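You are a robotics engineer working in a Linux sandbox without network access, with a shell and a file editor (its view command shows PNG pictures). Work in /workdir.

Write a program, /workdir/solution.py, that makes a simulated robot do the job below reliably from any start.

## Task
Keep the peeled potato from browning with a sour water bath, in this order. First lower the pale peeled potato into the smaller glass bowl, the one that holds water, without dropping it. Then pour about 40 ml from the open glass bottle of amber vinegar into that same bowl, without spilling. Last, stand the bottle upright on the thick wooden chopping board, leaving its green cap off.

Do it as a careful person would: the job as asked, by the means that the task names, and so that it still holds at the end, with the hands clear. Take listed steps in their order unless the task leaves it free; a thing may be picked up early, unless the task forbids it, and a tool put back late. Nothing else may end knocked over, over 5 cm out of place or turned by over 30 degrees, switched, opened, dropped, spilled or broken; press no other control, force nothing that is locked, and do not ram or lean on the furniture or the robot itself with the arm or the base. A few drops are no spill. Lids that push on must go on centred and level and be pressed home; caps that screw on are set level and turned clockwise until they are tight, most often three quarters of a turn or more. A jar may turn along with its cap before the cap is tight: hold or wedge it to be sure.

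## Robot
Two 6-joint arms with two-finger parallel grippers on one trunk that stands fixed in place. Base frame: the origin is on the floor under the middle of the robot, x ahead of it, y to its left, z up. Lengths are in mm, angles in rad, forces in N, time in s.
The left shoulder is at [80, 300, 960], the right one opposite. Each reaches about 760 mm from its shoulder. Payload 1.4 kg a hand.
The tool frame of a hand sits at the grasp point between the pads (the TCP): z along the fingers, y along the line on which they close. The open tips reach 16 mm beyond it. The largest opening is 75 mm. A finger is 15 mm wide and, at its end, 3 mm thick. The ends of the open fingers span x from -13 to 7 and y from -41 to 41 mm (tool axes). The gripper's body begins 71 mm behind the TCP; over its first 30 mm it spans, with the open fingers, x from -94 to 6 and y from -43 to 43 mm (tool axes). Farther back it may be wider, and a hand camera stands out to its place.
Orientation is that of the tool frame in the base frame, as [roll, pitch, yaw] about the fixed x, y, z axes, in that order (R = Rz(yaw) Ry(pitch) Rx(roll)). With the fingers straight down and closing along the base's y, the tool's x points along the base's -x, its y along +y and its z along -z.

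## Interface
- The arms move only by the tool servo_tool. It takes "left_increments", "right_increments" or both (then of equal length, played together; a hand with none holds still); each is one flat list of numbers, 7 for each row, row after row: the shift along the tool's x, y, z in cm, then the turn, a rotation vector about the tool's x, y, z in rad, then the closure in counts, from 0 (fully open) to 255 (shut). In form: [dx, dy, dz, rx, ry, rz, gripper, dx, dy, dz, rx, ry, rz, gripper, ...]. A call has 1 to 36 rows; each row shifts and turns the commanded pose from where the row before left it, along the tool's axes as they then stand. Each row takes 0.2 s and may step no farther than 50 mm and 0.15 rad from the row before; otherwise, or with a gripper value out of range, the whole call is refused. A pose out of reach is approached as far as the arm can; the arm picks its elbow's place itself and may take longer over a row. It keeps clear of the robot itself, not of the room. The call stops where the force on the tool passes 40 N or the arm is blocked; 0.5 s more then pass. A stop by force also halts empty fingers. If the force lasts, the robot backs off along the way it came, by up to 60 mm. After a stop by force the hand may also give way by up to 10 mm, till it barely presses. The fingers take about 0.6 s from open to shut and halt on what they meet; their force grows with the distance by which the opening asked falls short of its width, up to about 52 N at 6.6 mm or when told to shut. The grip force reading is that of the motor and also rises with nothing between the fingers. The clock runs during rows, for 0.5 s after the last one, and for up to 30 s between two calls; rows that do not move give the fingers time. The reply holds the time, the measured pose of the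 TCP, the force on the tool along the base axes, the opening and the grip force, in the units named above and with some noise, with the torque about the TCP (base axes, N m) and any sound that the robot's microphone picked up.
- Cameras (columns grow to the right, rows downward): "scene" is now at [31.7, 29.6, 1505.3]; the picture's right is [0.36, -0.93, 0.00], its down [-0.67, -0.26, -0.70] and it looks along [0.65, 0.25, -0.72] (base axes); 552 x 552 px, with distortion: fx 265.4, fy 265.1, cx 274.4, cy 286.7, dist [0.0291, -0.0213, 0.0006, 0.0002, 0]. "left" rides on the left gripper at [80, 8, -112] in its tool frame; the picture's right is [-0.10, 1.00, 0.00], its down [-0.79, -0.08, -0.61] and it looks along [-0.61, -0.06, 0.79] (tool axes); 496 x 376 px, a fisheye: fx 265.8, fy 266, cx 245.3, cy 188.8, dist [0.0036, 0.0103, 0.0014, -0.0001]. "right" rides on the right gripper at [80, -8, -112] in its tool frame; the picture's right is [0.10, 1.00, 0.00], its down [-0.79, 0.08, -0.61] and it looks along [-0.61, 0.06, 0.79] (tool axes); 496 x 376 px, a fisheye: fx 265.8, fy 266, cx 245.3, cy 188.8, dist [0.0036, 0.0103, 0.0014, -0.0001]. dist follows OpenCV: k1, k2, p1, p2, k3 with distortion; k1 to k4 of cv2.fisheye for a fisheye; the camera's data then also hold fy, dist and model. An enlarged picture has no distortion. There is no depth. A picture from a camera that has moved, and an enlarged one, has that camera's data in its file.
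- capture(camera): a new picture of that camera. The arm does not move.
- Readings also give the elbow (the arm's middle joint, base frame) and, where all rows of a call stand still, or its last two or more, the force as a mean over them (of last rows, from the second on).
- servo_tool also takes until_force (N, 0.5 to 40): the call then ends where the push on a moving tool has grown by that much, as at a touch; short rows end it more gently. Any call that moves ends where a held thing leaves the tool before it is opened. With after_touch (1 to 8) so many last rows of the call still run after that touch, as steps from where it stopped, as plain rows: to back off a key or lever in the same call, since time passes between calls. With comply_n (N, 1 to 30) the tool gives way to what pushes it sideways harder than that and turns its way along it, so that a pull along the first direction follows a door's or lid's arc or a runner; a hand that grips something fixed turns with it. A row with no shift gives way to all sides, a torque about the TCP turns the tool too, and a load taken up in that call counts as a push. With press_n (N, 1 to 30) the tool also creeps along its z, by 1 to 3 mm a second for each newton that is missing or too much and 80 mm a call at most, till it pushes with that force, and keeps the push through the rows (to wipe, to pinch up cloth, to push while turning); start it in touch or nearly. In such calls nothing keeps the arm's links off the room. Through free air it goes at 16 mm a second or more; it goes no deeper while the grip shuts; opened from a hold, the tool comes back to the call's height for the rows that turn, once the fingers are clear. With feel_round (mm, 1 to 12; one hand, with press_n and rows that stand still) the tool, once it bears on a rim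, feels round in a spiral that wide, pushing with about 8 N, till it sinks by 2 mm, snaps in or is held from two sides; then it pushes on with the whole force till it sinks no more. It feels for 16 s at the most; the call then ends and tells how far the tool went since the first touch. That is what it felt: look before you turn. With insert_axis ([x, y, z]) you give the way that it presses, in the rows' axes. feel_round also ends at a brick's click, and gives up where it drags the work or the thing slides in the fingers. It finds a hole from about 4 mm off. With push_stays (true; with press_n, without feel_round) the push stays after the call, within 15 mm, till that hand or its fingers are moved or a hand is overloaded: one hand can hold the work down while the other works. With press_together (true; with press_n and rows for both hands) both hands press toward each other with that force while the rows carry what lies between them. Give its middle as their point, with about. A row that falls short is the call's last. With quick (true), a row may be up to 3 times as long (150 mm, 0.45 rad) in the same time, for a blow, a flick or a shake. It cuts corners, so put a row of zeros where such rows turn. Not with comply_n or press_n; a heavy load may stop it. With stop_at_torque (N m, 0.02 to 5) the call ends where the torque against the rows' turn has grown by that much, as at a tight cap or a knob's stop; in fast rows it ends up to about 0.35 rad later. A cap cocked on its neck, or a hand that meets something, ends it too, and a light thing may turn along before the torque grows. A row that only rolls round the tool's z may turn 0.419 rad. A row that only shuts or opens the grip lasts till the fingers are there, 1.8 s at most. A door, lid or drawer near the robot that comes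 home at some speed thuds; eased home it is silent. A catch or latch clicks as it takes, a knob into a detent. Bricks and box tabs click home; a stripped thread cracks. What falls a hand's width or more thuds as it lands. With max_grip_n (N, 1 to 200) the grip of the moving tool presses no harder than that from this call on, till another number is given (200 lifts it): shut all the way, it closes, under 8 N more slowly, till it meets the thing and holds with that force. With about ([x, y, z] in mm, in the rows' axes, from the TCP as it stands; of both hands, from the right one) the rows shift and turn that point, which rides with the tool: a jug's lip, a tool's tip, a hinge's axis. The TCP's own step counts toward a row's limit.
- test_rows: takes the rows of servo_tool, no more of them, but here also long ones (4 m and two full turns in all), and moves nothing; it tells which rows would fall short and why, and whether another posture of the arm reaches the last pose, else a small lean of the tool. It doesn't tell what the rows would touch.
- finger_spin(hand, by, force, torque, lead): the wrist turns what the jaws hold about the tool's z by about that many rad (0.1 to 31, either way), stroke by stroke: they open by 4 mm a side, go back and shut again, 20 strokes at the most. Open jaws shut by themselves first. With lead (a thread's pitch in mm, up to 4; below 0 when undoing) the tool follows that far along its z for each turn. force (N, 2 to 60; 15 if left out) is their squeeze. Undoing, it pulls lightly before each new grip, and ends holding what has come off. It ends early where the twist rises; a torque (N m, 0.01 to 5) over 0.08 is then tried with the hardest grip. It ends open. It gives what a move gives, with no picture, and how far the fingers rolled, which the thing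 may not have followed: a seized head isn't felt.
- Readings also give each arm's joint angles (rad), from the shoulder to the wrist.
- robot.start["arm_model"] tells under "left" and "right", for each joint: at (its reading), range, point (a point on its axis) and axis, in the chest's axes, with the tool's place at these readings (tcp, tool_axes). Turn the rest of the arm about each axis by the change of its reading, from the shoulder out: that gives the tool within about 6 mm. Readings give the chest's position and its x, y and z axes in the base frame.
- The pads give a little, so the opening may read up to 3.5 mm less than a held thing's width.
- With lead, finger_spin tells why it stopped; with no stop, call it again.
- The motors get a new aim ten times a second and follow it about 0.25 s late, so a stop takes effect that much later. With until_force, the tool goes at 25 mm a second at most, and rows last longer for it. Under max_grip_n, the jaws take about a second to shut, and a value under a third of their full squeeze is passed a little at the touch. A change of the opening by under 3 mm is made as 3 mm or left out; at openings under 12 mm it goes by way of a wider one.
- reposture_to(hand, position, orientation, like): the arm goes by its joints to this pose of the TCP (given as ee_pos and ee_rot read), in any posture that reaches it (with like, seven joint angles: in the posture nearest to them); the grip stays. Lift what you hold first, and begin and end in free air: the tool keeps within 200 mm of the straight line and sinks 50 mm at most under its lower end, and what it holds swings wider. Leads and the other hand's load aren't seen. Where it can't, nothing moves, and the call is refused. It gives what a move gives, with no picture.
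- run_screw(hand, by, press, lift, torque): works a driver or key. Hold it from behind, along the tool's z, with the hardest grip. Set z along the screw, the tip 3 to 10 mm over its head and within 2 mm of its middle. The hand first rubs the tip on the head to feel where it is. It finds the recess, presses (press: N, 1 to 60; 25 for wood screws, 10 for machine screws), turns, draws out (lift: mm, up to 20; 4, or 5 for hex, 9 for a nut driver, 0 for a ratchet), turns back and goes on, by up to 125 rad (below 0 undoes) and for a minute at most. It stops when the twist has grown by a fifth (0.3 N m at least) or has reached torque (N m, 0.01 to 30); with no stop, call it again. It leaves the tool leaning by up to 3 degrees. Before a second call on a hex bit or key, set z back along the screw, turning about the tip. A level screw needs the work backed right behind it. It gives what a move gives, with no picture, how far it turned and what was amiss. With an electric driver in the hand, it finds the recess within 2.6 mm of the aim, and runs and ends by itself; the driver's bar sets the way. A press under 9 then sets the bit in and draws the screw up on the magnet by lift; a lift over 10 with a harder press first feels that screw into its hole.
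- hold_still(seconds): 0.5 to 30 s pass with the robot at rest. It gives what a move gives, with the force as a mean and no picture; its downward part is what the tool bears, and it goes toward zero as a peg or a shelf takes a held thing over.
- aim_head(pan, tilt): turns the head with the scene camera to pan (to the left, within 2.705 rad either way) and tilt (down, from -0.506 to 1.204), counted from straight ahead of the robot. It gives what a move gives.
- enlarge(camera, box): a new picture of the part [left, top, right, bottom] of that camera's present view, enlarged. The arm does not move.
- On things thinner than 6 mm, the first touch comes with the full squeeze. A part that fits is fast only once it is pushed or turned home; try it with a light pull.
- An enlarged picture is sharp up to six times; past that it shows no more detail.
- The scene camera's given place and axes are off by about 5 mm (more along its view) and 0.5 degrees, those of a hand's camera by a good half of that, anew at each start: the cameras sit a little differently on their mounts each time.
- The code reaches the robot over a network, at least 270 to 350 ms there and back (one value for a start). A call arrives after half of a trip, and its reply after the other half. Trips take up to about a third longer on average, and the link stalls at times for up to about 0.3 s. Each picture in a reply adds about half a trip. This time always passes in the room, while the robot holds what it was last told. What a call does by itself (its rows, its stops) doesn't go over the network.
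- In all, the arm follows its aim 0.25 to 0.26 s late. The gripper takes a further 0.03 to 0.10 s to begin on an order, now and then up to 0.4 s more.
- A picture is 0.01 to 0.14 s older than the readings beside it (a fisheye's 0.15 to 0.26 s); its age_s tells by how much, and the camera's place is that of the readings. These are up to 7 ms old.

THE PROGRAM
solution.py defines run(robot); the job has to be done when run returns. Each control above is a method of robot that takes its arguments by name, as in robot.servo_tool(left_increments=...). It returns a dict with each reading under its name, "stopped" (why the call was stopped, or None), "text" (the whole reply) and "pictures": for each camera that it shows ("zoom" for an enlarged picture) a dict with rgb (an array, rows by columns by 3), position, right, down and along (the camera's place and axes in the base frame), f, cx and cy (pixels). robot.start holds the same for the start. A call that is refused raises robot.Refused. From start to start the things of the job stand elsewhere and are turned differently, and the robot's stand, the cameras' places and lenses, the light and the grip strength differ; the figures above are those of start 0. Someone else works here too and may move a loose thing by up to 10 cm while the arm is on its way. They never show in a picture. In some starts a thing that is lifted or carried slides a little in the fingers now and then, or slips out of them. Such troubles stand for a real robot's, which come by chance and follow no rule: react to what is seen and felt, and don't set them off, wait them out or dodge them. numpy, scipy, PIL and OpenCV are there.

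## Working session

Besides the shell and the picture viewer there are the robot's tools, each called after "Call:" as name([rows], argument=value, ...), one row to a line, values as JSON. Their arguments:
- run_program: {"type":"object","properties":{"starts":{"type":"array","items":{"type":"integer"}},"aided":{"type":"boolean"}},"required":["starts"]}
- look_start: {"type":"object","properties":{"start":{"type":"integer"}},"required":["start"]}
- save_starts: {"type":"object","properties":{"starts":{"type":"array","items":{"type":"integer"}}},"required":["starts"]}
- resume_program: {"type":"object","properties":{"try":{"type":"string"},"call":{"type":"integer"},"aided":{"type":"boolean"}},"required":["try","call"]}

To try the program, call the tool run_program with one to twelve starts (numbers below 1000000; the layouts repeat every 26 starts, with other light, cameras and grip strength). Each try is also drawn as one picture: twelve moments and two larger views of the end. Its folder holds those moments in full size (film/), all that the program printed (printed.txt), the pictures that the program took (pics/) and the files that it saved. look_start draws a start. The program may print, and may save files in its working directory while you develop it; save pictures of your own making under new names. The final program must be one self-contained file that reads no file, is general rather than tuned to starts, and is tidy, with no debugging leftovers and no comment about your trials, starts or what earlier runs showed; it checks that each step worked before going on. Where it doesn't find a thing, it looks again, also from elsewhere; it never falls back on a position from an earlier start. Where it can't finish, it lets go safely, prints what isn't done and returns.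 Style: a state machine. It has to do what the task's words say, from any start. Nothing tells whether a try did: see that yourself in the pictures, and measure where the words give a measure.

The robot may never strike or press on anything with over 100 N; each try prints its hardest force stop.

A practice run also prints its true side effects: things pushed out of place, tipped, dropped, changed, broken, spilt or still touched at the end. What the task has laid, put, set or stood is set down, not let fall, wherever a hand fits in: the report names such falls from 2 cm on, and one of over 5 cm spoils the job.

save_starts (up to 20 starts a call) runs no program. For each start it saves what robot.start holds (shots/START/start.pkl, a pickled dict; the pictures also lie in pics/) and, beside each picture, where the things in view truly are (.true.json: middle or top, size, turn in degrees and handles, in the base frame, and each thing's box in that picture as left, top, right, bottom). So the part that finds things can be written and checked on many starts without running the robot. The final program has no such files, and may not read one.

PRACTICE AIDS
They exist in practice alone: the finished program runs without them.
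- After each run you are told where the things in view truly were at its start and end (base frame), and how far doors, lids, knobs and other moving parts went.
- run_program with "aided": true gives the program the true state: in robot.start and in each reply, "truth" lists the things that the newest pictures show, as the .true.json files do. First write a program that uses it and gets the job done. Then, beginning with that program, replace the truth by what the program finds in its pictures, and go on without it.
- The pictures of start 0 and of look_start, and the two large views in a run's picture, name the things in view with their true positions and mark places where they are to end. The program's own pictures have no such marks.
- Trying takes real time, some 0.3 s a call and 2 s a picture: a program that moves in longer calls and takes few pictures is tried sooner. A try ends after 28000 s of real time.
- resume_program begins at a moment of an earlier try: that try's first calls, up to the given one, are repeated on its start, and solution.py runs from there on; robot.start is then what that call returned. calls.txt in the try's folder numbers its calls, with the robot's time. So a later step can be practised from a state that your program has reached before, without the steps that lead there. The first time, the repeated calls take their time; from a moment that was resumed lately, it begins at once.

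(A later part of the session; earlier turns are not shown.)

```bash
cd /workdir && cat src/y_job.py
```

```text
# ---------------------------------------------------------------- the job

class Job:
    """A state machine: each state does one step, checks it, and returns the next state."""

    HEAD_AIMS = ((0.1, 0.75), (0.3, 0.8), (-0.15, 0.75), (0.1, 0.55), (0.1, 0.95))
    SHOWINGS = ((rad(38.0), -0.05), (rad(50.0), -0.25), (rad(30.0), 0.1))  # the bottle's tilt and azimuth
    MOST_SETBACKS, MOST_SIPS = 10, 14

    def __init__(self, robot):
        self.robot, self.scene, self.head, self.dose = robot, Scene(), Head(robot), Dose()
        self.left, self.right = Arm(robot, "left", self.scene), Arm(robot, "right", self.scene)
        self.soaking = self.standing = False
        self.setbacks = self.sips = self.showing = 0
        self.tipped = self.shown = self.sighted = None

    def run(self):
        state = self.clear_view
        while state:
            log('STATE', state.__name__)  # DEV
            try:
                state = state()
            except (Setback, self.robot.Refused) as trouble:
                print("Setback:", trouble)
                log('SETBACK', trouble)  # DEV
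                self.setbacks += 1
                state = self.recover if self.setbacks < self.MOST_SETBACKS else self.give_up

    # -- looking

    def find_things(self):
        """Fill the scene from the head camera. Gives the names of the things that were not found."""
        scene, head = self.scene, self.head
        board = find_board(head.view)
        overview = board and head.zoom(level_grid(board.centre, 235.0, 470.0))
        board = board and refine_board(overview, board)
        if not board:
            return ["board"]
        beside_board = board.centre - [0.0, 340.0, 0.0]
        bowl, seen = find_bowl(overview, board.centre, 170.0, np.zeros(overview.rgb.shape[:2], bool))
        if seen < BOWL_SEEN:
            return ["bowl"]
        potato, seen = PotatoFinder(overview, board).search(board.centre, 300.0)
        if seen < POTATO_SEEN and not self.soaking:
            potato, seen = PotatoFinder(self.zoom_round(beside_board), board).search(beside_board, 250.0)
            if seen < POTATO_SEEN:
                return ["potato"]
        places = ([scene.bottle.foot] if scene.bottle else []) + [beside_board, board.centre]
        bottle = next(filter(None, (self.find_bottle(board, place) for place in places)), None)
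        if not bottle:
            return ["bottle"]
        scene.board, scene.bowl, scene.bottle, scene.potato = board, bowl, bottle, None if self.soaking else potato
        scene.overview, scene.open_wood = overview, (~covered(overview, scene.things(), 4)).astype(np.float32)
        return []

    def zoom_round(self, place):
        return self.head.zoom([level_grid(place * [1, 1, 0] + z * UP, 190.0, 380.0) for z in (TABLE_TOP, 1170.0)])

    def find_bottle(self, board, near):
        feet = board.put(level_grid(near, 260.0, 2.0).reshape(-1, 3))
        bottle = BottleFinder(self.zoom_round(near)).search(feet)[0]
        bottle, ring, outline = BottleFinder(self.head.zoom(bottle.hull())).fit(bottle, 2.0, 0.01)
        log('bottle', bottle.foot, deg(bottle.tilt), ring, outline)  # DEV
        return Bottle(board.put(bottle.at(120.0))) if ring > RING_SEEN and outline > OUTLINE_SEEN else None

    def bowl_stays(self):
        """Look past the arms at the bowl, and note where it is. Is that where it was?"""
        scene = self.scene
        view = self.head.zoom(level_grid(scene.bowl.rim, 190.0, 380.0))
        hidden = self.left.hides(view) | self.right.hides(view)
        if find_bowl(view, scene.bowl.foot, 3.0, hidden, share=0.3)[1] > BOWL_SEEN:
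            return True
        bowl, seen = find_bowl(view, scene.bowl.foot, 115.0, hidden)
        if seen < BOWL_SEEN:
            raise Setback("the bowl is not to be seen")
        log('BOWL MOVED', bowl.foot - scene.bowl.foot)  # DEV
        scene.bowl = bowl
        return False

    def calibrate(self, arm):
        """Learn where the arm truly is, from a view of the board taken well clear of everything."""
        arm.travel(required(arm.planner.board_view(arm.camera), "view of the board"), 10.0)
        if not arm.locate()[1]:
            raise Setback(f"the {arm.side} hand's camera did not recognise the board")

    def sight_potato(self, arm):
        """Check from the hand that the potato still lies there. Gives how far it lies off along the closing line."""
        view, expected = arm.locate()[0], self.scene.potato
        potato, seen = PotatoFinder(view, self.scene.board, own_fingers(view, arm)).search(expected.centre, 60.0)
        shift, closing = potato.centre - expected.centre, unit(arm.pose[1][:, 1] * [1, 1, 0])
        log('potato at', shift, shift @ closing, deg(potato.yaw - expected.yaw) % 180)  # DEV
        askew = abs(math.sin(potato.yaw - expected.yaw))
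        if seen < 0.5 * POTATO_SEEN or norm(shift) > 35.0 or abs(shift @ closing) > 12.0 or askew > 0.35:
            raise Setback("the potato is not where it was")
        return closing * (shift @ closing)

    def sight_bottle(self, arm, near):
        """Fit the standing bottle in the hand's picture: that tells its place, and the hand's height and tilt."""
        scene, view = self.scene, arm.look()
        leeway = (2.0, 0.008, 0.3) if near else (8.0, 0.025, 0.7)
        bottle, ring, outline = BottleFinder(view, own_fingers(view, arm)).fit(scene.bottle, *leeway)
        log('sight', bottle.at(100) - scene.bottle.at(100), deg(bottle.axis[:2]), ring, outline)  # DEV
        if outline < OUTLINE_SEEN or not near and ring < 0.7 * RING_SEEN:
            raise Setback("the bottle is not where it was")
        in_hand = bottle.moved(*inverse(*arm.pose))
        if not near:
            arm.offsets.learn(arm.reading, bottle.at(100.0), (scene.bottle.foot - bottle.foot) * UP,
                              np.cross(bottle.axis, UP), np.diag([0.0, 0.0, 1 / 3.0, 1 / 0.015, 1 / 0.015, 0.0]) ** 2)
        scene.bottle = Bottle(scene.board.put(in_hand.moved(*arm.pose).at(100.0)))

    # -- handling the bottle

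    def lift_bottle(self, arm, grasp):
        scene = self.scene
        self.calibrate(arm)
        standoff = beside(scene.bottle, *grasp, 140.0, 35.0)
        arm.travel(standoff, 6.0)
        self.sight_bottle(arm, near=False)
        arm.way_out = [standoff]
        arm.go([beside(scene.bottle, *grasp, 60.0)], speed=80.0)
        self.sight_bottle(arm, near=True)
        arm.way_out = [beside(scene.bottle, *grasp, 60.0), standoff]
        arm.go([beside(scene.bottle, *grasp)], speed=50.0)
        arm.look()  # DEV
        arm.take(scene.bottle, 200.0)
        bottle, scene.bottle = scene.bottle, None
        arm.go([beside(bottle, *grasp, 0.0, 25.0), beside(bottle, *grasp, 35.0, 60.0)], 12.0, speed=50.0)
        arm.look()  # DEV
        if arm is self.left:
            arm.glide([beside(bottle, *grasp, 110.0, 150.0)], speed=100.0)

    def stand_bottle(self, arm, on_board):
        """Stand the held bottle on the board, or else beside it within the left arm's easy reach."""
        board, bowl = self.scene.board, self.scene.bowl

        def unfit(foot):
            if on_board:
                return (over(board.outside(foot), -75.0) / 10.0) ** 2 + (over(100.0, bowl.distance(foot + BOWL_HEIGHT * UP)) / 15.0) ** 2
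            reach = np.linalg.norm((foot - self.left.kinematics.base)[..., :2], axis=-1)
            return (over(110.0, board.outside(foot)) / 15.0) ** 2 + (over(reach, 560.0) / 25.0) ** 2

        (p, R), *way_out = required(arm.planner.bottle_stand(arm.held, unfit), "place for the bottle")
        arm.travel((p + 50.0 * UP, R), 6.0, speed=110.0)
        arm.go([(p + 25.0 * UP, R)], speed=40.0)
        self.scene.bottle = Bottle(board.put(arm.set_down((p, R), way_out).foot))
        arm.look()  # DEV
        arm.withdraw()

    # -- states

    def clear_view(self):
        for arm in (self.left, self.right):
            p = arm.pose[0]
            raised = [(p + [-10.0, 0.0, 140.0], FINGERS_DOWN)] if p[2] < 1000.0 else []
            bend = (np.array([290.0, 400.0 * arm.outward, 1045.0]), hand_axes(0.3 * arm.outward, 0.2))
            arm.glide(raised + ([bend] if abs(p[1]) < 400.0 else []) + [arm.rest])
        return self.survey

    def survey(self):
        """Find everything, and go on with the first step that is not done."""
        for aim in np.roll(self.HEAD_AIMS, -(self.setbacks // 3), axis=0).tolist():
            self.head.aim(*aim)
            missing = self.find_things()
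            if not missing:
                break
        else:
            raise Setback(f"the {missing[0]} was not found")
        scene = self.scene
        self.soaking = self.soaking or norm((scene.potato.centre - scene.bowl.foot)[:2]) < BOWL_FOOT_RADIUS - 15.0
        self.standing = scene.board.outside(scene.bottle.foot) < -BOTTLE_RADIUS
        if not self.soaking:
            return self.pick_potato
        return self.report if self.dose.done() and self.standing else self.pick_bottle

    def pick_potato(self):
        arm, scene = self.left, self.scene
        self.calibrate(arm)
        before, (p, R), lifted = required(arm.planner.potato_grasp(), "grasp of the potato")
        arm.travel(before)
        shift = self.sight_potato(arm)
        arm.way_out = [before]
        arm.go([(p + shift - 38.0 * R[:, 2], R)], speed=80.0)
        shift = self.sight_potato(arm)
        arm.go([(p + shift, R)], speed=60.0)
        arm.take(scene.potato.moved(shift, np.eye(3)), 30.0)
        scene.potato = None
        arm.go([lifted], 15.0, speed=80.0)
        return self.lower_potato

    def lower_potato(self):
        arm = self.left
        above, (p, R) = required(arm.planner.potato_release(arm.held, 72.0), "way into the bowl")
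        arm.travel(above, speed=120.0)
        arm.locate()
        if not self.bowl_stays():
            return self.lower_potato
        arm.way_out = [above]
        arm.go([(p + 20.0 * UP, R)], 4.0, speed=60.0)
        arm.look()  # DEV
        arm.set_down((p, R), [above], closure=12)
        arm.look()  # DEV
        arm.withdraw()
        return self.survey

    def pick_bottle(self):
        grasp = self.left.planner.bottle_grasp()
        if grasp is None:
            return self.relay_bottle
        if self.right.mount is None:
            self.calibrate(self.right)
            self.right.withdraw()
        self.lift_bottle(self.left, grasp)
        return self.put_bottle_down if self.dose.done() else self.approach_bowl

    def relay_bottle(self):
        """Only the left arm reaches the bowl: the right one brings the bottle within its reach."""
        self.lift_bottle(self.right, required(self.right.planner.bottle_grasp(), "grasp of the bottle"))
        self.stand_bottle(self.right, on_board=False)
        return self.survey

    def approach_bowl(self):
        """Carry the bottle beside the bowl, and set the right hand's camera to watch its liquid."""
        arm, eye = self.left, self.right
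        eye.withdraw()
        self.tipped = required(arm.planner.pour(arm.held, rad([30.0, 55.0, 75.0, 92.0])), "way to pour")
        p, R = self.tipped(0.0)
        arm.travel((p + 45.0 * UP, R), 15.0, speed=120.0)
        if not self.bowl_stays():
            return self.approach_bowl
        self.shown = required(arm.planner.bottle_show(arm.held, *self.SHOWINGS[self.showing % 3]), "way to show the bottle")
        arm.travel(self.shown, 6.0, speed=110.0)
        eye.planner.reserved = [arm.planner.body(arm.planner.angles(*pose), arm.balls())
                                for pose in (self.shown, self.tipped(rad(45.0)), self.tipped(rad(85.0)))]
        eye.travel(required(eye.planner.watch(eye.camera, arm.held.moved(*self.shown), self.shown), "view of the bottle"), 6.0)
        self.sighted = None
        return self.measure

    def measure(self):
        """Read the volume in the bottle off the liquid's line."""
        arm = self.left
        view = self.right.look(arm.held.moved(*arm.pose).hull())
        keep('holder', dict(pose=arm.pose, held=vars(arm.held), opening=arm.opening))  # DEV
        finder = BottleFinder(view)
        if self.sighted is None:
            self.sighted = finder.fit(arm.held.moved(*arm.pose), 12.0, 0.035, 0.5)[0].moved(*inverse(*arm.pose))
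            log('first sighting', self.sighted.at(90) - arm.held.at(90), deg(np.cross(arm.held.axis, self.sighted.axis)))  # DEV
        bottle, ring, outline = finder.fit(self.sighted.moved(*arm.pose), 6.0, 0.03, 0.03)
        level, seen = find_level(view, bottle)
        volume = liquid_volume(level, bottle.tilt)
        now = bottle.moved(*inverse(*arm.pose))
        log('MEASURE', 'slid', now.at(90) - self.sighted.at(90), deg(np.cross(self.sighted.axis, now.axis)), ring, outline, 'tilt', deg(bottle.tilt), 'level', level, seen, 'V', volume)  # DEV
        if ring < RING_SEEN or seen < LEVEL_SEEN or not self.dose.plausible(volume):
            self.showing += 1
            if self.showing % 3 == 0:
                raise Setback("the vinegar's level is not to be seen")
            return self.approach_bowl
        arm.held = Bottle(arm.held.foot + now.foot - self.sighted.foot, arm.held.axis + now.axis - self.sighted.axis)
        self.sighted = now
        self.dose.note(volume)
        log('POURED', self.dose.poured, 'tilt error', deg(self.dose.tilt_error))  # DEV
        if self.dose.done():
            return self.leave_bowl
        return self.sip if self.sips < self.MOST_SIPS else self.give_up

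    def sip(self):
        """Tip the bottle over the bowl for a few seconds, and show it again."""
        arm, dose = self.left, self.dose
        if not self.bowl_stays():
            return self.approach_bowl
        tilt = dose.next_tilt()
        ready = tilt - rad(7.0)

        def tipping(first, last):
            return [self.tipped(t) for t in np.linspace(first, last, 5)[1:]]

        arm.travel(self.tipped(rad(55.0)), 15.0, speed=110.0)
        arm.go(tipping(rad(55.0), ready), 4.0, spin=0.25)
        lag = ready - arm.held.moved(*arm.pose).tilt
        self.sips += 1
        dose.last_sip = (tilt, dose.USUAL_TIME)
        arm.glide(tipping(ready, tilt + lag), spin=0.12)
        reached, began = arm.held.moved(*arm.pose).tilt, arm.clock
        rows = round((dose.time_for(reached) - dose.LEAST_TIME - 0.9) / arm.ROW_TIME)
        if rows > 0:
            arm.play([arm.aim] * rows)
        dose.last_sip = ((reached + arm.held.moved(*arm.pose).tilt) / 2, dose.LEAST_TIME + arm.clock - began)
        log('SIP want', dose.next_amount(), 'tilt', deg(tilt), 'reached', deg(reached), deg(dose.last_sip[0]), 'for', dose.last_sip[1], 'lip', arm.held.moved(*arm.pose).at(233) - self.scene.bowl.rim)  # DEV
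        arm.glide(tipping(tilt, rad(55.0)), spin=0.5)
        arm.travel(self.shown, 6.0, speed=110.0)
        return self.measure

    def leave_bowl(self):
        self.right.withdraw()
        self.right.planner.reserved = []
        self.bowl_stays()
        return self.put_bottle_down

    def put_bottle_down(self):
        self.stand_bottle(self.left, on_board=True)
        return self.survey

    def recover(self):
        """Set down what the hands still hold, and draw them back."""
        self.robot.hold_still(seconds=1.0)
        reply = self.robot.hold_still(seconds=0.5)
        for arm in (self.right, self.left):
            arm.read(reply)
            if arm.lost_hold() or arm.miss() > 25.0:
                arm.restart()
        if self.left.held and isinstance(self.left.held, Bottle) and self.left.held.moved(*self.left.pose).tilt > rad(60.0):
            self.left.glide([self.tipped(rad(55.0))])
        for arm in (self.right, self.left):
            if isinstance(arm.held, Bottle):
                self.stand_bottle(arm, on_board=self.dose.done())
            elif arm.held:
                p, R = arm.taken_at
                arm.glide(arm.way_out or [arm.aim], speed=70.0)
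                arm.travel((p + 25.0 * UP, R))
                arm.set_down((p, R), [(p - 60.0 * R[:, 2] + 15.0 * UP, R)])
            elif arm.grip != OPEN:
                arm.set_grip(OPEN)
            if self.scene.board:
                arm.withdraw()
            arm.planner.reserved = []
        return self.survey

    def give_up(self):
        try:
            self.recover()
        except (Setback, self.robot.Refused) as trouble:
            print("The hands could not be cleared:", trouble)
        return self.report

    def report(self):
        steps = (("lowering the potato into the water", self.soaking), ("pouring the vinegar", self.dose.done()),
                 ("standing the bottle on the board", self.standing))
        undone = [name for name, done in steps if not done]
        print("Not done: " + "; ".join(undone) if undone else "Done", f"({self.dose.poured:.0f} ml poured).")


def run(robot):
    Job(robot).run()
```

```bash
cd /workdir && cat src/d_vision.py src/e_register.py; cat dv.py t15.py t23.py; ls runs
```

```text
# ---------------------------------------------------------------- finding things in pictures

BOWL_SEEN, POTATO_SEEN, RING_SEEN, OUTLINE_SEEN, LEVEL_SEEN = 0.5, 0.25, 0.2, 0.5, 0.15


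def log_colours(view, blur):
    return np.log(cv2.GaussianBlur(view.rgb.astype(np.float32), (0, 0), blur) + 10.0)


def level_grid(centre, half, step, yaw=0.0):
    """A square grid of points on a level plane."""
    offsets = np.arange(-half, half + step / 2, step)
    x, y = np.meshgrid(offsets, offsets, indexing="ij")
    return centre + np.stack([x, y, 0 * x], -1) @ turn(UP * yaw).T


def covered(view, things, margin):
    """Mask of the pixels that the things take up."""
    mask = np.zeros((view.height, view.width), np.uint8)
    for thing in things:
        pixels = np.clip(view.project(thing.hull()), -2000, 2000)
        cv2.fillConvexPoly(mask, cv2.convexHull(np.round(pixels).astype(np.int32)), 1)
    return cv2.dilate(mask, np.ones((2 * margin + 1,) * 2, np.uint8)) > 0


def climb(score, start, steps, rounds=9, batch=120):
    """Shrinking random search for the highest score of a batch-wise function."""
    random = np.random.default_rng(0)
    best, steps = np.array(start, float), np.array(steps, float)
    for _ in range(rounds):
        trials = np.vstack([best, best + random.normal(size=(batch, len(best))) * steps])
        scores = score(trials)
        best, steps = trials[scores.argmax()], steps * 0.68
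    return best, float(scores.max())


def find_board(view):
    """The board: the patch of its size that is most orange against what lies around it."""
    rgb = cv2.GaussianBlur(view.rgb.astype(np.float32), (0, 0), 0.8)
    orange = rgb[..., 0] - rgb[..., 2]
    step, best = 5.0, (0.0, None)
    inner = tuple(int(2 * h / step) | 1 for h in BOARD_HALF)
    outer = tuple(n + 10 for n in inner)
    share = np.prod(inner) / np.prod(outer)
    for yaw in rad(np.arange(-30, 31, 5)):
        grid = level_grid(np.array([600.0, 100.0, BOARD_TOP]), 650.0, step, yaw)
        pixels = view.project(grid)
        top = sample(orange, pixels)
        inside = ndimage.uniform_filter(top, inner)
        around = (ndimage.uniform_filter(top, outer) - share * inside) / (1 - share)
        in_view = ndimage.uniform_filter(view.shows(pixels).astype(np.float32), outer, mode="constant") > 0.97
        peak = np.unravel_index(((inside - around) * in_view).argmax(), top.shape)
        contrast = (inside - around)[peak] * in_view[peak]
        if contrast > best[0]:
            best = (contrast, (*grid[peak][:2], yaw), contrast / inside[peak])
    log('find board', best)  # DEV
    return Board(*best[1]) if best[1] and best[2] > 0.25 else None


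def refine_board(view, board):
    """Lay the board's outline on the edges where its top is brighter than what lies beyond."""
    red = log_colours(view, 0.8)[..., 0].copy()
    along = np.linspace(-0.9, 0.9, 40)
    normals = np.repeat([[1.0, 0], [-1, 0], [0, 1], [0, -1]], len(along), axis=0)
    edge = (normals + np.tile(along, 4)[:, None] * normals[:, ::-1]) * BOARD_HALF

    def score(trials):
        axes = Rotation.from_rotvec(trials[:, 2:] * UP).as_matrix()[:, :, :2]
        centres = np.column_stack([trials[:, :2], np.full(len(trials), BOARD_TOP)])
        inner, outer = (sample(red, view.project(centres[:, None] + (edge + s * normals) @ axes.transpose(0, 2, 1)))
                        for s in (-5.0, 5.0))
        return np.tanh(inner - outer).mean(-1)

    start = (*board.centre[:2], turn_vector(board.axes)[2])
    best, quality = climb(score, start, (12.0, 12.0, 0.04))
    log('board', best, quality)  # DEV
    return Board(*best) if quality > 0.2 else None


def find_bowl(view, near, reach, hidden, share=0.6):
    """The water bowl, by the dark and bright lines that its rim draws, and how clearly at least that share of it shows."""
    colours, free = log_colours(view, 0.6).mean(-1), (~hidden).astype(np.float32)
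    ring = circle(np.zeros(3), 1.0, 144)
    rim_radius, rim_level = BOWL_RADIUS - 2.0, BOARD_TOP + BOWL_HEIGHT - 1.5

    def score(trials):
        centres = np.column_stack([trials, np.full(len(trials), rim_level)])
        bands = np.stack([sample(colours, view.project(centres[:, None] + ring * (rim_radius + s)))
                          for s in (-3.0, -1.5, 0.0, 1.5, 3.0)])
        bands = bands.reshape(5, len(trials), -1, 4).mean(-1)
        pixels = view.project(centres[:, None] + ring[1::4] * rim_radius)
        usable = sample(free, pixels) * view.shows(pixels, 3)
        lines = np.tanh(np.abs(np.diff(bands, 2, axis=0)).mean(0) / 0.12)
        return (lines * usable).sum(-1) / np.maximum(usable.sum(-1), share * usable.shape[-1])

    trials = level_grid(near, reach, 3.0).reshape(-1, 3)[:, :2]
    scores = np.concatenate([score(part) for part in np.array_split(trials, len(trials) // 1000 + 1)])
    best, quality = climb(score, trials[scores.argmax()], (1.5, 1.5), 4, 40)
    log('bowl', best, quality, np.median(scores))  # DEV
    return Bowl(np.append(best, BOARD_TOP)), quality


def paleness(view, board):
    """For each pixel, how far its colour leans from the board's wood toward the yellow of peeled potato."""
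    colours = log_colours(view, 1.0)
    pixels = view.project(level_grid(board.centre, 200.0, 8.0)).reshape(-1, 2)
    wood = sample(colours, pixels[view.shows(pixels)]) if view.shows(pixels).sum() > 40 else colours.reshape(-1, 3)
    wood = np.median(wood[wood[:, 0] > np.percentile(wood[:, 0], 90) - 0.7], axis=0)
    red, green, blue = np.moveaxis(colours - wood, -1, 0)
    pale = (green - red) - 0.25 * (blue - red)
    return np.where((green > -1.0) & (green - red < 0.5), pale, 0.0).astype(np.float32)


class PotatoFinder:
    """Scores poses of the lying potato in one picture, by how pale its outline's inside is against the outside."""

    ANGLES = np.linspace(0, 2 * np.pi, 48, endpoint=False)

    def __init__(self, view, board, hidden=None):
        self.view, self.board = view, board
        self.colours = log_colours(view, 0.8)
        self.pale = np.clip(paleness(view, board), 0.0, 0.14) / 0.14
        self.free = np.ones(self.pale.shape, np.float32) if hidden is None else (~hidden).astype(np.float32)

    def outline(self, centres, axes, sizes):
        """Points (size, pose, angle) where the line of sight grazes the potato, grown about its middle."""
        eye = np.einsum("nji,nj->ni", axes, self.view.origin - centres) / POTATO_HALF
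        square = dot(eye, eye)[:, None]
        u = unit(np.cross(eye, [1.0, 0.013, 0.007]))
        v = unit(np.cross(eye, u))
        around = np.cos(self.ANGLES)[:, None] * u[:, None] + np.sin(self.ANGLES)[:, None] * v[:, None]
        ball = (eye / square)[:, None] + np.sqrt(np.maximum(1 - 1 / square, 0))[:, None] * around
        return centres[:, None] + np.multiply.outer(sizes, (ball * POTATO_HALF) @ axes.transpose(0, 2, 1))

    def lying(self, trials):
        return self.board.put(trials) + POTATO_HALF[2] * UP, turn(trials[:, 2:] * UP)

    def score(self, centres, axes):
        pixels = self.view.project(self.outline(centres, axes, np.array([0.3, 0.65, 0.9, 1.1, 1.3])))
        usable = sample(self.free, pixels) * self.view.shows(pixels, 1)
        pale = sample(self.pale, pixels)
        inside = (pale[:3] * usable[:3]).sum((0, 2)) / (usable[:3].sum((0, 2)) + 6.0)
        outside = (pale[3:] * usable[3:]).sum((0, 2)) / (usable[3:].sum((0, 2)) + 1.0)
        step = sample(self.colours, pixels[2]) - sample(self.colours, pixels[3])
        both = usable[2] * usable[3]
        edge = (np.tanh(np.linalg.norm(step, axis=-1) / 0.4) * both).sum(-1) / (both.sum(-1) + 2.0)
        return (inside - outside) * np.minimum(both.mean(-1) / 0.6, 1.0), edge

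    def search(self, near, reach):
        """The potato within reach of a place, and how clearly it shows."""
        def merit(trials):
            contrast, edge = self.score(*self.lying(trials))
            return contrast * (0.5 + edge)

        places = level_grid(near, reach, 6.0).reshape(-1, 3)
        middles = self.view.project(self.lying(places)[0])
        pale = sample(cv2.GaussianBlur(self.pale * self.free, (0, 0), 4.0), middles) * self.view.shows(middles)
        places = places[np.argsort(-pale)[:900]]
        trials = np.vstack([places * [1, 1, 0] + yaw * UP for yaw in np.arange(6) * np.pi / 6])
        best = climb(merit, trials[merit(trials).argmax()], (4.0, 4.0, 0.2), 8, 60)[0]
        centres, axes = self.lying(best[None])
        contrast, edge = self.score(centres, axes)
        log('potato', best, contrast[0], edge[0])  # DEV
        return Potato(centres[0], axes[0]), float(contrast[0])


class BottleFinder:
    """Scores bottle poses in one picture, by the glass's outline and the green ring on the neck."""

    HEIGHTS = np.linspace(8.0, 208.0, 80)
    RUN = 5

    def __init__(self, view, hidden=None):
        self.view = view
        self.colours = log_colours(view, 0.7)
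        self.green = np.clip(self.colours[..., 1] - self.colours[..., 0] + 0.05, 0.0, 0.45) / 0.45
        self.free = np.ones(self.green.shape, np.float32) if hidden is None else (~hidden).astype(np.float32)

    def _frame(self, feet, axes):
        """For each pose: the camera's height along the axis, its distance, the ways toward it and across."""
        to_camera = self.view.origin - feet
        height = (to_camera * axes).sum(-1, keepdims=True)
        toward = to_camera - height * axes
        distance = np.linalg.norm(toward, axis=-1, keepdims=True)
        return height, distance, toward / distance, np.cross(axes, toward / distance)

    def outline(self, feet, axes):
        """Points (pose, side, height) where the line of sight grazes the glass."""
        height, distance, toward, across = self._frame(feet, axes)
        z = self.HEIGHTS
        r, slope = bottle_radius(z), (bottle_radius(z + 3) - bottle_radius(z - 3)) / 6
        sine = np.clip((r + slope * (height - z)) / distance, -0.98, 0.98)
        middle = feet[:, None] + z[:, None] * axes[:, None] + (r * sine)[..., None] * toward[:, None]
        half = (r * np.sqrt(1 - sine ** 2))[..., None] * across[:, None]
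        return np.stack([middle - half, middle + half], 1)

    def arc(self, feet, axes, z, radius, angles):
        """Points on the near side of a circle round the bottle."""
        _, _, toward, across = self._frame(feet, axes)
        around = np.cos(angles)[:, None] * toward[:, None] + np.sin(angles)[:, None] * across[:, None]
        return (feet + z * axes)[:, None] + radius * around

    def _usable(self, pixels):
        return sample(self.free, pixels) * self.view.shows(pixels, 1)

    def _edges(self, points):
        pixels = self.view.project(points)
        normal = unit(np.gradient(pixels, axis=-2))[..., ::-1] * [1, -1]
        step = sample(self.colours, pixels + normal) - sample(self.colours, pixels - normal)
        runs = step.reshape(len(points), -1, self.RUN, 3).mean(2)
        usable = self._usable(pixels).reshape(len(points), -1, self.RUN).min(-1)
        strength = np.sqrt(np.linalg.norm(runs, axis=-1) / 0.5)
        return (np.tanh(strength) * usable + 0.4 * (1 - usable)).mean(-1)

    def ring_score(self, feet, axes):
        pixels = [self.view.project(self.arc(feet, axes, RING_HEIGHT + rise, RING_RADIUS - 0.5, np.linspace(-1.3, 1.3, 11)))
                  for rise in (-5.5, 0.0, 4.5)]
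        below, on, above = (sample(self.green, p) for p in pixels)
        return ((on - 0.5 * (below + above)) * self._usable(pixels[1])).mean(-1)

    def outline_score(self, feet, axes):
        return self._edges(self.outline(feet, axes))

    def base_score(self, feet, axes):
        return self._edges(self.arc(feet, axes, 1.5, 30.8, np.linspace(-1.1, 1.1, 20)))

    def search(self, feet):
        """The standing place, of those given, that fits best, and how well the ring and the outline fit."""
        ring = np.concatenate([self.ring_score(part, UP + 0 * part) for part in np.array_split(feet, len(feet) // 5000 + 1)])
        feet = feet[np.argsort(-ring)[:60]]
        start = feet[(self.ring_score(feet, UP + 0 * feet) + self.outline_score(feet, UP + 0 * feet)).argmax()]
        return self.fit(Bottle(start), 2.0, 0.01)

    def fit(self, guess, shift, tilt, depth=1.0):
        """The pose near the guess that fits best. It may be off by shift (mm) and tilt (rad), in depth by a share of that."""
        toward, across = (way[0] for way in self._frame(guess.foot[None], guess.axis[None])[2:])
        ways = np.array([guess.axis, across, toward])
        spread = np.array([shift, shift, shift * depth, tilt, tilt * depth])
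        pivot = 120.0

        def poses(trials):
            axes = unit(guess.axis + trials[:, 3:] @ ways[1:])
            return guess.at(pivot) + trials[:, :3] @ ways - pivot * axes, axes

        def score(trials):
            feet, axes = poses(trials)
            return (self.outline_score(feet, axes) + 0.5 * self.ring_score(feet, axes)
                    + 0.1 * self.base_score(feet, axes) - 0.004 * ((trials / spread) ** 2).sum(-1))

        trials = np.random.default_rng(1).normal(size=(2000, 5)) * spread
        starts = trials[np.argsort(-score(trials))[:3]]
        best = max((climb(score, start, spread * 0.3) for start in starts), key=lambda found: found[1])[0]
        feet, axes = poses(climb(score, best, np.minimum(spread * 0.2, [1, 1, 1, 0.008, 0.008]), 7)[0][None])
        return Bottle(feet[0], axes[0]), float(self.ring_score(feet, axes)[0]), float(self.outline_score(feet, axes)[0])


def find_level(view, bottle):
    """The height on a leaning bottle's axis at which the liquid's surface lies, and how clearly it shows."""
    colours = log_colours(view, 0.7)
    low = unit(bottle.axis * bottle.axis[2] - UP)
    near = np.cross(bottle.axis, low)
    near *= np.sign(near @ (view.origin - bottle.foot))
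    levels, share = np.arange(85.0, 175.0, 0.2), np.linspace(0.2, 0.8, 24)
    slope = math.tan(bottle.tilt)
    z = levels[:, None] + 0 * share
    for _ in range(8):
        radius = bottle_radius(z) - BOTTLE_WALL
        z = levels[:, None] + slope * share * radius
    around = share[:, None] * low + np.sqrt(1 - share ** 2)[:, None] * near
    line = bottle.foot + z[..., None] * bottle.axis + radius[..., None] * around
    usable = np.clip((z - LABEL_TOP - 3.0) / 2.0, 0.0, 1.0)

    def step(reach):
        red, _, blue = np.moveaxis(sample(colours, view.project(line + reach * UP))
                                   - sample(colours, view.project(line - reach * UP)), -1, 0)
        return (np.tanh(np.minimum(blue, blue - red) / 0.5) * usable).sum(-1) / (usable.sum(-1) + 2.0)

    scores = step(0.7) + step(1.5) + step(3.0)
    peak = scores.argmax()
    weights = over(step(0.7), 0.3 * step(0.7)[peak]) * (np.abs(levels - levels[peak]) < 2.5)
    log('level', levels[peak], scores[peak] / 3, scores[np.abs(levels - levels[peak]) > 6].max() / 3)  # DEV
    return float(weights @ levels / max(weights.sum(), 1e-9)), float(scores[peak] / 3.0)


def local_contrast(brightness, mask):
    """Fine pattern of brightness within a mask, free of the light's level."""
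    weight = mask.astype(np.float32)
    values = np.log(brightness.astype(np.float32) + 8.0) * weight

    def blur(sigma):
        return cv2.GaussianBlur(values, (0, 0), sigma) / (cv2.GaussianBlur(weight, (0, 0), sigma) + 1e-4)

    return (blur(1.0) - blur(9.0)) * weight


def match_patches(expected, usable, seen, reach, half=16):
    """Pixels of the expected picture, and where their surroundings are found in the seen one."""
    padded = np.pad(seen, reach + half)
    share = ndimage.uniform_filter(usable.astype(np.float32), 2 * half + 1, mode="constant")
    places = np.argwhere(share[::12, ::12] > 0.9) * 12
    places = places[(places >= half).all(1) & (places < np.array(seen.shape) - half).all(1)]
    pairs = []
    for y, x in places[::len(places) // 200 + 1]:
        fit = cv2.matchTemplate(padded[y:y + 2 * (reach + half) + 1, x:x + 2 * (reach + half) + 1],
                                expected[y - half:y + half + 1, x - half:x + half + 1], cv2.TM_CCOEFF_NORMED)
        j, i = np.unravel_index(fit.argmax(), fit.shape)
        if fit[j, i] > 0.5 and 0 < i < 2 * reach and 0 < j < 2 * reach:
            dx, dy = (0.5 * (a - c) / (a - 2 * b + c - 1e-9) for a, b, c in (fit[j, i - 1:i + 2], fit[j - 1:j + 2, i]))
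            pairs.append((x, y, x + i - reach + dx, y + j - reach + dy))
    pairs = np.array(pairs, float).reshape(-1, 4)
    return pairs[:, :2], pairs[:, 2:]


def locate_camera(view, scene):
    """Shift and turn of a hand camera that lay the board's grain on that in the head camera's overview."""
    pixels = np.stack(np.meshgrid(np.arange(view.width), np.arange(view.height)), -1).astype(float)
    rays = view.rays(pixels) @ view.axes
    rgb = view.rgb.astype(np.float32)
    seen = local_contrast(rgb[..., 1], (rgb[..., 0] > 1.25 * rgb[..., 2] + 5) & (rgb[..., 0] > 50))
    overview, board, things = scene.overview, scene.board, scene.things()
    spread = np.array([15.0] * 3 + [0.08] * 3)
    placed = view
    for reach, tolerance in ((56, 5.0), (12, 2.5), (5, 1.5)):
        ways = rays @ placed.axes.T
        points = placed.origin + ways * ((BOARD_TOP - placed.origin[2]) / np.minimum(ways[..., 2:], -1e-3))
        above = overview.project(points)
        usable = ((ways[..., 2] < -0.22) & (board.outside(points) < 0) & overview.shows(above)
                  & (sample(scene.open_wood, above) > 0.5) & ~covered(placed, things, 4))
        expected = local_contrast(sample(overview.rgb[..., 1].astype(np.float32), above), usable)
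        source, found = match_patches(expected, usable, seen, reach)
        if len(source) < 10:
            return None
        points, ways = placed.on_level(source, BOARD_TOP), view.rays(found) @ view.axes
        agreeing = cv2.solvePnPRansac(points, ways[:, :2] / ways[:, 2:], np.eye(3), None, iterationsCount=500,
                                      reprojectionError=tolerance / view.focal[0], flags=cv2.SOLVEPNP_AP3P)[3]
        if agreeing is None or len(agreeing) < 10:
            return None
        points, found = points[agreeing[:, 0]], found[agreeing[:, 0]]

        def misfit(x):
            moved = view.nudged(*np.split(x * spread, 2))
            return np.append((moved.project(points) - found).ravel(), x)

        fit = least_squares(misfit, np.zeros(6), loss="soft_l1")
        shift, spin = np.split(fit.x * spread, 2)
        placed = view.nudged(shift, spin)
    log('locate', len(source), len(points), np.std(fit.fun), shift, deg(spin))  # DEV
    if len(points) < 20 or np.abs(fit.x).max() > 3.5:
        return None
    slopes = fit.jac[:-6] / spread
    covariance = 4.0 * np.linalg.inv(slopes.T @ slopes) + np.diag([1.0] * 3 + [0.004] * 3) ** 2
    return shift, spin, np.linalg.inv(covariance)


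FINGER_EDGES = np.array([[[-37.9, 37.0, -33.3], [-3.5, 36.4, 13.9]], [[6.6, 37.1, 15.1], [5.5, 41.0, -50.7]],
                         [[7.0, 39.8, 15.7], [6.9, 44.8, -12.0]], [[6.9, 44.8, -12.0], [14.0, 55.1, -57.7]]])


def mount_shift(view):
    """How far a hand camera (placed in tool axes) sits from its given place, by where it sees the open fingers."""
    brightness = log_colours(view, 0.8).mean(-1)
    edges = np.moveaxis(np.linspace(FINGER_EDGES[:, 0], FINGER_EDGES[:, 1], 14)[1:-1], 0, 1)
    edges = np.concatenate([edges, edges * [1, -1, 1]])

    def score(trials):
        pixels = view.project(edges - trials[:, None, None])
        normal = unit(np.gradient(pixels, axis=-2))[..., ::-1] * [1, -1]
        step = sample(brightness, pixels + normal) - sample(brightness, pixels - normal)
        return np.tanh(np.sqrt(np.abs(step.reshape(len(trials), -1, 4).mean(-1)) / 0.5)).mean(-1)

    trials = np.random.default_rng(0).normal(size=(2500, 3)) * 4.0
    shift, quality = climb(score, trials[score(trials).argmax()], (1.5, 1.5, 1.5), 7, 60)
    log('mount', shift, quality)  # DEV
    return shift


def own_fingers(view, arm):
    """Mask of what a hand's own fingers and gripper cover in its camera's picture."""
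    h = arm.opening / 2
    finger = np.array([[8, h - 1, 17], [-7, h - 1, 17], [8, h + 5, 17], [8, h + 24, -55], [8, h - 1, -70], [-62, h - 1, -70]])
    rack = np.array([[x, y, z] for x in (8.0, -90.0) for y in (-60.0, 0.0, 60.0) for z in (-65.0, -100.0)])
    mask = np.zeros((view.height, view.width), np.uint8)
    p, R = arm.pose
    for part in (finger, finger * [1, -1, 1], rack):
        pixels = np.clip(view.project(p + part @ R.T), -3000, 3000)
        cv2.fillConvexPoly(mask, cv2.convexHull(np.round(pixels).astype(np.int32)), 1)
    return mask > 0
import sys, glob, pickle, os, json, time
for _f in sorted(glob.glob('/workdir/src/[a-w]_*.py')): exec(compile(open(_f).read(),_f,'exec'))
from mont import mont
np.set_printoptions(precision=1,suppress=True,linewidth=200)
def log(*a): pass
def keep(*a): pass
def ld(f): return pickle.load(open(f,'rb'))
def vw(r): return View(list(r['pictures'].values())[0])
def tr(r): return {t['name']:t for t in r['truth']}
def bgr(v,s=1): 
    im=v.rgb[...,::-1].copy()
    return im if s==1 else cv2.resize(im,None,fx=s,fy=s,interpolation=cv2.INTER_CUBIC)
def draw(im,v,P,col=(0,255,255),s=1,closed=False,dots=False):
    q=(v.project(P)+.5)*s-.5
    if dots:
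        for a in q.reshape(-1,2):
            if np.abs(a).max()<5000: cv2.circle(im,(int(a[0]*16),int(a[1]*16)),20,col,-1,cv2.LINE_AA,4)
    else: cv2.polylines(im,[np.clip(q*16,-1e6,1e6).astype(np.int32)],closed,col,1,cv2.LINE_AA,4)
def circ(c,r,n=60):
    a=np.linspace(0,2*np.pi,n); return np.asarray(c,float)+r*np.c_[np.cos(a),np.sin(a),0*a]
def kv(run,n):
    d=ld(glob.glob(f'/workdir/runs/{run}/k{n:03d}_*')[0]); v=View.__new__(View); v.__dict__.update(d['view']); v.d=d; return v
def drawb(im,v,b,col=(0,255,255),s=1):
    F=BottleFinder(v); o=F.outline(b.foot[None],b.axis[None])[0]
    for k in (0,1): draw(im,v,o[k][::2],col,s,dots=True)
    draw(im,v,F.arc(b.foot[None],b.axis[None],RING_HEIGHT,RING_RADIUS,np.linspace(-1.5,1.5,9))[0],col,s,dots=True)
    draw(im,v,F.arc(b.foot[None],b.axis[None],1.5,30.8,np.linspace(-1.5,1.5,9))[0],col,s,dots=True)
from t11 import *
for s in range(26):
    sc=scene(s); L=[]; dv.log=lambda *a:L.append(a); bt=sc.bottle; t0=time.time(); o='%2d'%s
    def last(k,ang): x=np.array(L[-1][1]); x[ang]=deg(x[ang]); return ' %s%s %.1f'%(k,str(x.round().astype(int).tolist()).replace(' ',''),L[-1][2])
    A=Arm(Rb,'left',sc); P=A.planner; B=Arm(Rb,'right',sc)
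    g=P.potato_grasp(); o+=last('g',[1,2,3,5])
    if g: held=sc.potato.moved(*inverse(*g[1])); r=P.potato_release(held,72.); o+=' r%.1f'%L[-1][2]
    sc.potato=None; b=P.bottle_grasp(); o+=last('b',[0,1])
    if not b:
        b=B.planner.bottle_grasp(); o+=last('RB',[0,1]); held=bt.moved(*inverse(*beside(bt,*b))); sc.bottle=None
        st=B.planner.bottle_stand(held,lambda foot:(over(110.0, sc.board.outside(foot)) / 15.0) ** 2 + (over(np.linalg.norm((foot - A.kinematics.base)[..., :2], axis=-1), 560.0) / 25.0) ** 2); o+=last('rel',[2])
        bt=sc.bottle=held.moved(*st[0]); b=P.bottle_grasp(); o+=last('b',[0,1])
    if s in (0,1,2,8,16,22):
      held=bt.moved(*inverse(*beside(bt,*b))); A.held=held; A.opening=62; sc.bottle=None; f=P.pour(held,rad([30,55,75,92])); o+='\n    '+last('p',[0,1])
      for sh in ((38,-.05),(50,-.25),(30,.1)):
        q=P.bottle_show(held,rad(sh[0]),sh[1]); o+=last('s',[3,4])
        B.planner.reserved=[P.body(P.angles(*x),A.balls()) for x in (q,f(rad(45)),f(rad(85)))]
        w=B.planner.watch(B.camera,held.moved(*q),q); o+=last('w',[3,4,5])
    print(o)
from t11 import *
import sys
run=sys.argv[1]; a,b=int(sys.argv[2]),int(sys.argv[3])
J=np.loadtxt(f'runs/{run}/joints.txt'); print('==',run)
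K={1:Arm(Rb,'left',None).kinematics,-1:Arm(Rb,'right',None).kinematics}
np.set_printoptions(precision=3,suppress=True,linewidth=220)
for i,r in list(enumerate(J))[a:b]:
    k=K[int(r[0])]; t,q,c=r[3:9],r[9:15],r[15:21]
    (pq,Rq),(pc,Rc)=k.chain(q)[2],k.chain(c)[2]
    print(i,int(r[0]),int(r[1]),r[2],'d %.0f a %.2f'%(norm(pc-pq),norm(turn_vector(Rq.T@Rc))),'q',q,'c-q',c-q,'trim',r[27:33][1:4],pq.round().astype(int))
003_start4
004_start2
005_start0
005_start1
005_start10
005_start11
005_start12
005_start3
005_start4
005_start5
005_start6
005_start7
005_start8
005_start9
006_start0
006_start12
006_start2
007_start2
008_start2
009_start2
010_start2
011_start2
012_start2
013_start0
013_start1
013_start10
013_start19
013_start3
013_start7
014_start19
015_start19
016_start7
017_start3
018_start3
019_start3
020_start7
021_start7
022_start7
023_start19
024_start19
025_start19
```

```bash
cd /workdir && cat src/x1.py src/x2.py src/x3.py t11.py; for r in 023_start19 024_start19 025_start19; do echo == $r; ls runs/$r; cut -c1-260 runs/$r/log.txt | head -40; done
```

```text
def zoom_at(robot, view, P, half, camera='scene'):
    u, v = view.project(P)
    u = min(max(u, half), view.width - half); v = min(max(v, half), view.height - half)
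    return robot.enlarge(camera=camera, box=[int(u-half), int(v-half), int(u+half), int(v+half)])

def run(robot):
    s = robot.start
    T = {t['name']: t for t in s['truth']}
    L, Rr = Arm(robot, 'left'), Arm(robot, 'right')
    if Rr.p[2] < 1000:
        Rr.go([(Rr.p + [-10, 0, 140], FINGERS_DOWN)])
    Rr.go([(np.array([290., -400, 1040]), hand_axes(-.3, .2)), (np.array([270., -480, 1060]), hand_axes(-.6, .3))])
    robot.aim_head(pan=0.1, tilt=0.75)
    r = robot.capture(camera='scene'); sv = View(r['pictures']['scene']); keep('scene', r)
    b = np.array(T['vinegar bottle']['centre']); b[2] = 921 + 100
    keep('bottle', zoom_at(robot, sv, b + [0, 0, 20], 50))
    keep('board', zoom_at(robot, sv, np.array([560, 220, 960.]), 125))
    az = math.atan2(b[1] - 300, b[0] - 60)
    Rg = hand_axes(az, rad(65))
    L.go([(np.array([380., 330, 1100]), hand_axes(0, rad(45)))])
    for P, R in (([450., 230, 1080], hand_axes(0, rad(45))), ([450., 200, 1100], hand_axes(0, rad(45), rad(90))), ([450., 200, 1100], hand_axes(0, rad(45), rad(-90)))):
        L.go([(np.array(P), hand_axes(0, rad(45))), (np.array(P), R)])
        keep('hand', robot.capture(camera='left'))
        keep('shape', zoom_at(robot, sv, L.p - 80 * L.R[:, 2], 75))
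    L.go([(np.array([450., 200, 1100]), hand_axes(0, rad(45))), (b - 150 * heading(az) + [0, 0, 70], Rg)])
    for so in (130, 90, 60):
        L.go([(b - so * heading(az) + [0, 0, 10], Rg)])
        keep('pre', robot.capture(camera='left'))
    keep('shape', zoom_at(robot, sv, L.p - 40 * L.R[:, 2], 75))

def run(robot):
    L = Arm(robot, 'left')
    b = np.array([526., -140, 1021]); az = math.atan2(b[1] - 300, b[0] - 60)
    for k, (so, dz, lean) in enumerate(((110, 120, 60), (110, 40, 60))):
        L.go([(b - so * heading(az) + [0, 0, dz], hand_axes(az, rad(lean)))])
        r = robot.capture(camera='left'); keep('pre', r); v = vw = View(r['pictures']['left'])
        for z, h in (((85, 52), (10, 52)) if k == 0 else ((-60, 52), (10, 52))):
            u, w = v.project(b + [0, 0, z]) - [0, 18]
            w = max(w, h)
            keep('z', robot.enlarge(camera='left', box=[int(u - h * 1.32), int(w - h), int(u + h * 1.32), int(w + h)]))


def run(robot):
    robot.start['pictures']=robot.capture(camera='left')['pictures']
    A=Arm(robot,'left',Scene()); K=A.kinematics
    J=np.loadtxt('/workdir/runs/013_start19/joints.txt')
    r=[x for x in J if x[2]==6.7][0]
    cmd=list(K.chain(r[15:21])[2])
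    np.set_printoptions(precision=3,suppress=True,linewidth=220)
    log('mine',K.angles(*A.reading),robot.start['left_joint angles'],'cmd',r[15:21],K.lengths)
    for dp in ([0,0,5],[4,-3,0]):
        row=[*(cmd[1].T@np.array(dp,float)/10),0,0,0,255]
        for n in (2,4,6,8,12):
            log(dp,n,K.angles(cmd[0]+np.array(dp)*n,cmd[1])[2],robot.test_rows(left_increments=[float(x) for x in row]*n)['text'][:260])
from dv import *
import dv
LAY=ld('layouts.pkl'); S=ld('shots/0/start.pkl')
def scene(s):
    T=LAY[s]; sc=Scene(); sc.board=Board(*T['chopping board']['centre'][:2],0); sc.bowl=Bowl([*T['glass water bowl']['centre'][:2],960]); tp=T['peeled potato']
    sc.potato=Potato(tp['centre'],turn(UP*rad(tp['yaw']))); sc.bottle=Bottle([*T['vinegar bottle']['centre'][:2],921]); return sc
class Rb: start=S
if __name__=='__main__':
  for s in range(26):
    sc=scene(s); t0=time.time(); L=[]; dv.log=lambda *a:L.append(a)
    A=Arm(Rb,'left',sc); P=A.planner; o=''
    def last(k,ang): x=np.array(L[-1][1]); x[ang]=deg(x[ang]); return ' %s%s %.1f'%(k,str(x.round().astype(int).tolist()).replace(' ',''),L[-1][2])
    v=P.board_view(A.camera); o+=last('v',[3,4,5])
    g=P.potato_grasp(); o+=last('g',[1,2,3,5])
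    if g: held=sc.potato.moved(*inverse(*g[1])); r=P.potato_release(held,70.); o+=last('r',[0,1,2,5])
    sc.potato=None; b=P.bottle_grasp(); o+=last('b',[0,1])
    if not b:
        B=Arm(Rb,'right',sc); b=B.planner.bottle_grasp(); o+=last('RB',[0,1])
    if b:
        held=sc.bottle.moved(*inverse(*beside(sc.bottle,*b))); sc.bottle=None; P.pour(held,rad([0,30,55,75,92])); o+=last('p',[0,2])
    print('%2d'%s,o,'%.1f'%(time.time()-t0))
== 023_start19
calls.txt
film
film.png
printed.txt
solution.py
== 024_start19
calls.txt
film
film.png
log.txt
pics
printed.txt
solution.py
[308.5, -302.1, 890.3] [-3.135, 0.019, 3.138]
mine [ 0.722 -0.064  1.309  1.593 -0.039  0.118] [-0.723, -0.065, 0.0, 1.55, 1.353, 1.531, -0.119]
T 0 1.8 0 0 every row is in reach
T -0.7 1.8 0 0 every row is in reach
T 0 2.0 0 0 every row is in reach
T 0 2.5 0 0 every row is in reach
T 0 2.8 0 0 every row is in reach
T -0.2 2.7 -0.6 1.2 every row is in reach
T -0.2 2.6 0.6 -1.2 every row is in reach
W -0.6 1.2 left hand would fall short: row 14 (row 14: joint 4 at its end (1 is at the shoulder); short by 12.0 mm and 0.052 rad; no clear posture reaches the last pose from here; it does with the tool turned by [0.227, -0.087, 0.087] rad about the base axes)
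W 0 0 left hand would fall short: row 13, 14 (row 13: joint 4 at its end (1 is at the shoulder); short by 4.0 mm and 0.017 rad; no clear posture reaches the last pose from here; it does with the tool turned by [0.192, -0.175, 0.017] rad about the base axes)
W -1.0 1.5 left hand would fall short: row 14 (row 14: joint 4 at its end (1 is at the shoulder); short by 8.0 mm and 0.052 rad; no clear posture reaches the last pose from here; it does with the tool turned by [0.192, -0.087, 0.157] rad about the base axes)
W 1.0 1.5 left hand would fall short: row 14 (row 14: joint 4 at its end (1 is at the shoulder); short by 6.0 mm and 0.052 rad; no clear posture reaches the last pose from here; it does with the tool turned by [0.209, -0.087, -0.122] rad about the base axes)
W -1.0 0 left hand would fall short: row 14 (row 14: joint 4 at its end (1 is at the shoulder); short by 9.0 mm and 0.052 rad; no clear posture reaches the last pose from here; it does with the tool turned by [0.175, -0.105, 0.175] rad about the base axes)
W 0.8 -1.0 left hand would fall short: row 13, 14 (row 13: joint 4 at its end (1 is at the shoulder); short by 4.0 mm and 0.017 rad; no clear posture reaches the last pose from here; it does with the tool turned by [-0.122, -0.157, -0.175] rad about the base a
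== 025_start19
calls.txt
film
film.png
log.txt
pics
printed.txt
solution.py
mine [-0.678  0.975  0.436  0.515  0.229 -0.121] [0.679, 0.974, 0.0, 0.677, 0.274, 1.799, 0.12] cmd [-0.677  0.938  0.383  0.408  0.231 -0.121] [263.973 252.229  74.075]
[0, 0, 5] 2 0.28 every row is in reach
[0, 0, 5] 4 0.088 every row is in reach
[0, 0, 5] 6 -0.033 left hand would fall short: row 6 (row 6: the arm is stretched; short by 5.0 mm and 0.0 rad; no clear posture reaches the last pose from here; it does with the tool turned by [-0.209, -0.471, 0.052] rad about the base axes)
[0, 0, 5] 8 -0.071 left hand would fall short: row 6 (row 6: the arm is stretched; short by 5.0 mm and 0.0 rad; no clear posture reaches the last pose from here; it does with the tool turned by [-0.209, -0.471, 0.052] rad about the base axes)
[0, 0, 5] 12 -0.151 left hand would fall short: row 6, 9, 11 (row 6: the arm is stretched; short by 5.0 mm and 0.0 rad; no clear posture reaches the last pose from here; it does with the tool turned by [-0.209, -0.471, 0.052] rad about the base axes)
[4, -3, 0] 2 0.079 every row is in reach
[4, -3, 0] 4 -0.068 left hand would fall short: row 3, 4 (row 3: the arm is stretched; short by 4.0 mm and 0.0 rad; no clear posture reaches the last pose from here; it does with the tool turned by [-0.209, -0.471, 0.052] rad about the base axes)
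[4, -3, 0] 6 -0.14 left hand would fall short: row 3, 4, 5, 6 (row 3: the arm is stretched; short by 4.0 mm and 0.0 rad; no clear posture reaches the last pose from here; it does with the tool turned by [-0.209, -0.471, 0.052] rad about the base axes)
[4, -3, 0] 8 -0.214 left hand would fall short: row 3, 4, 5, 6, 7, 8 (row 3: the arm is stretched; short by 4.0 mm and 0.0 rad; no clear posture reaches the last pose from here)
[4, -3, 0] 12 -0.366 left hand would fall short: row 3, 4, 5, 6, 7, 8, 9, 10, 11, 12 (row 3: the arm is stretched; short by 4.0 mm and 0.0 rad; no clear posture reaches the last pose from here)cut: runs/023_start19/log.txt: No such file or directory
```

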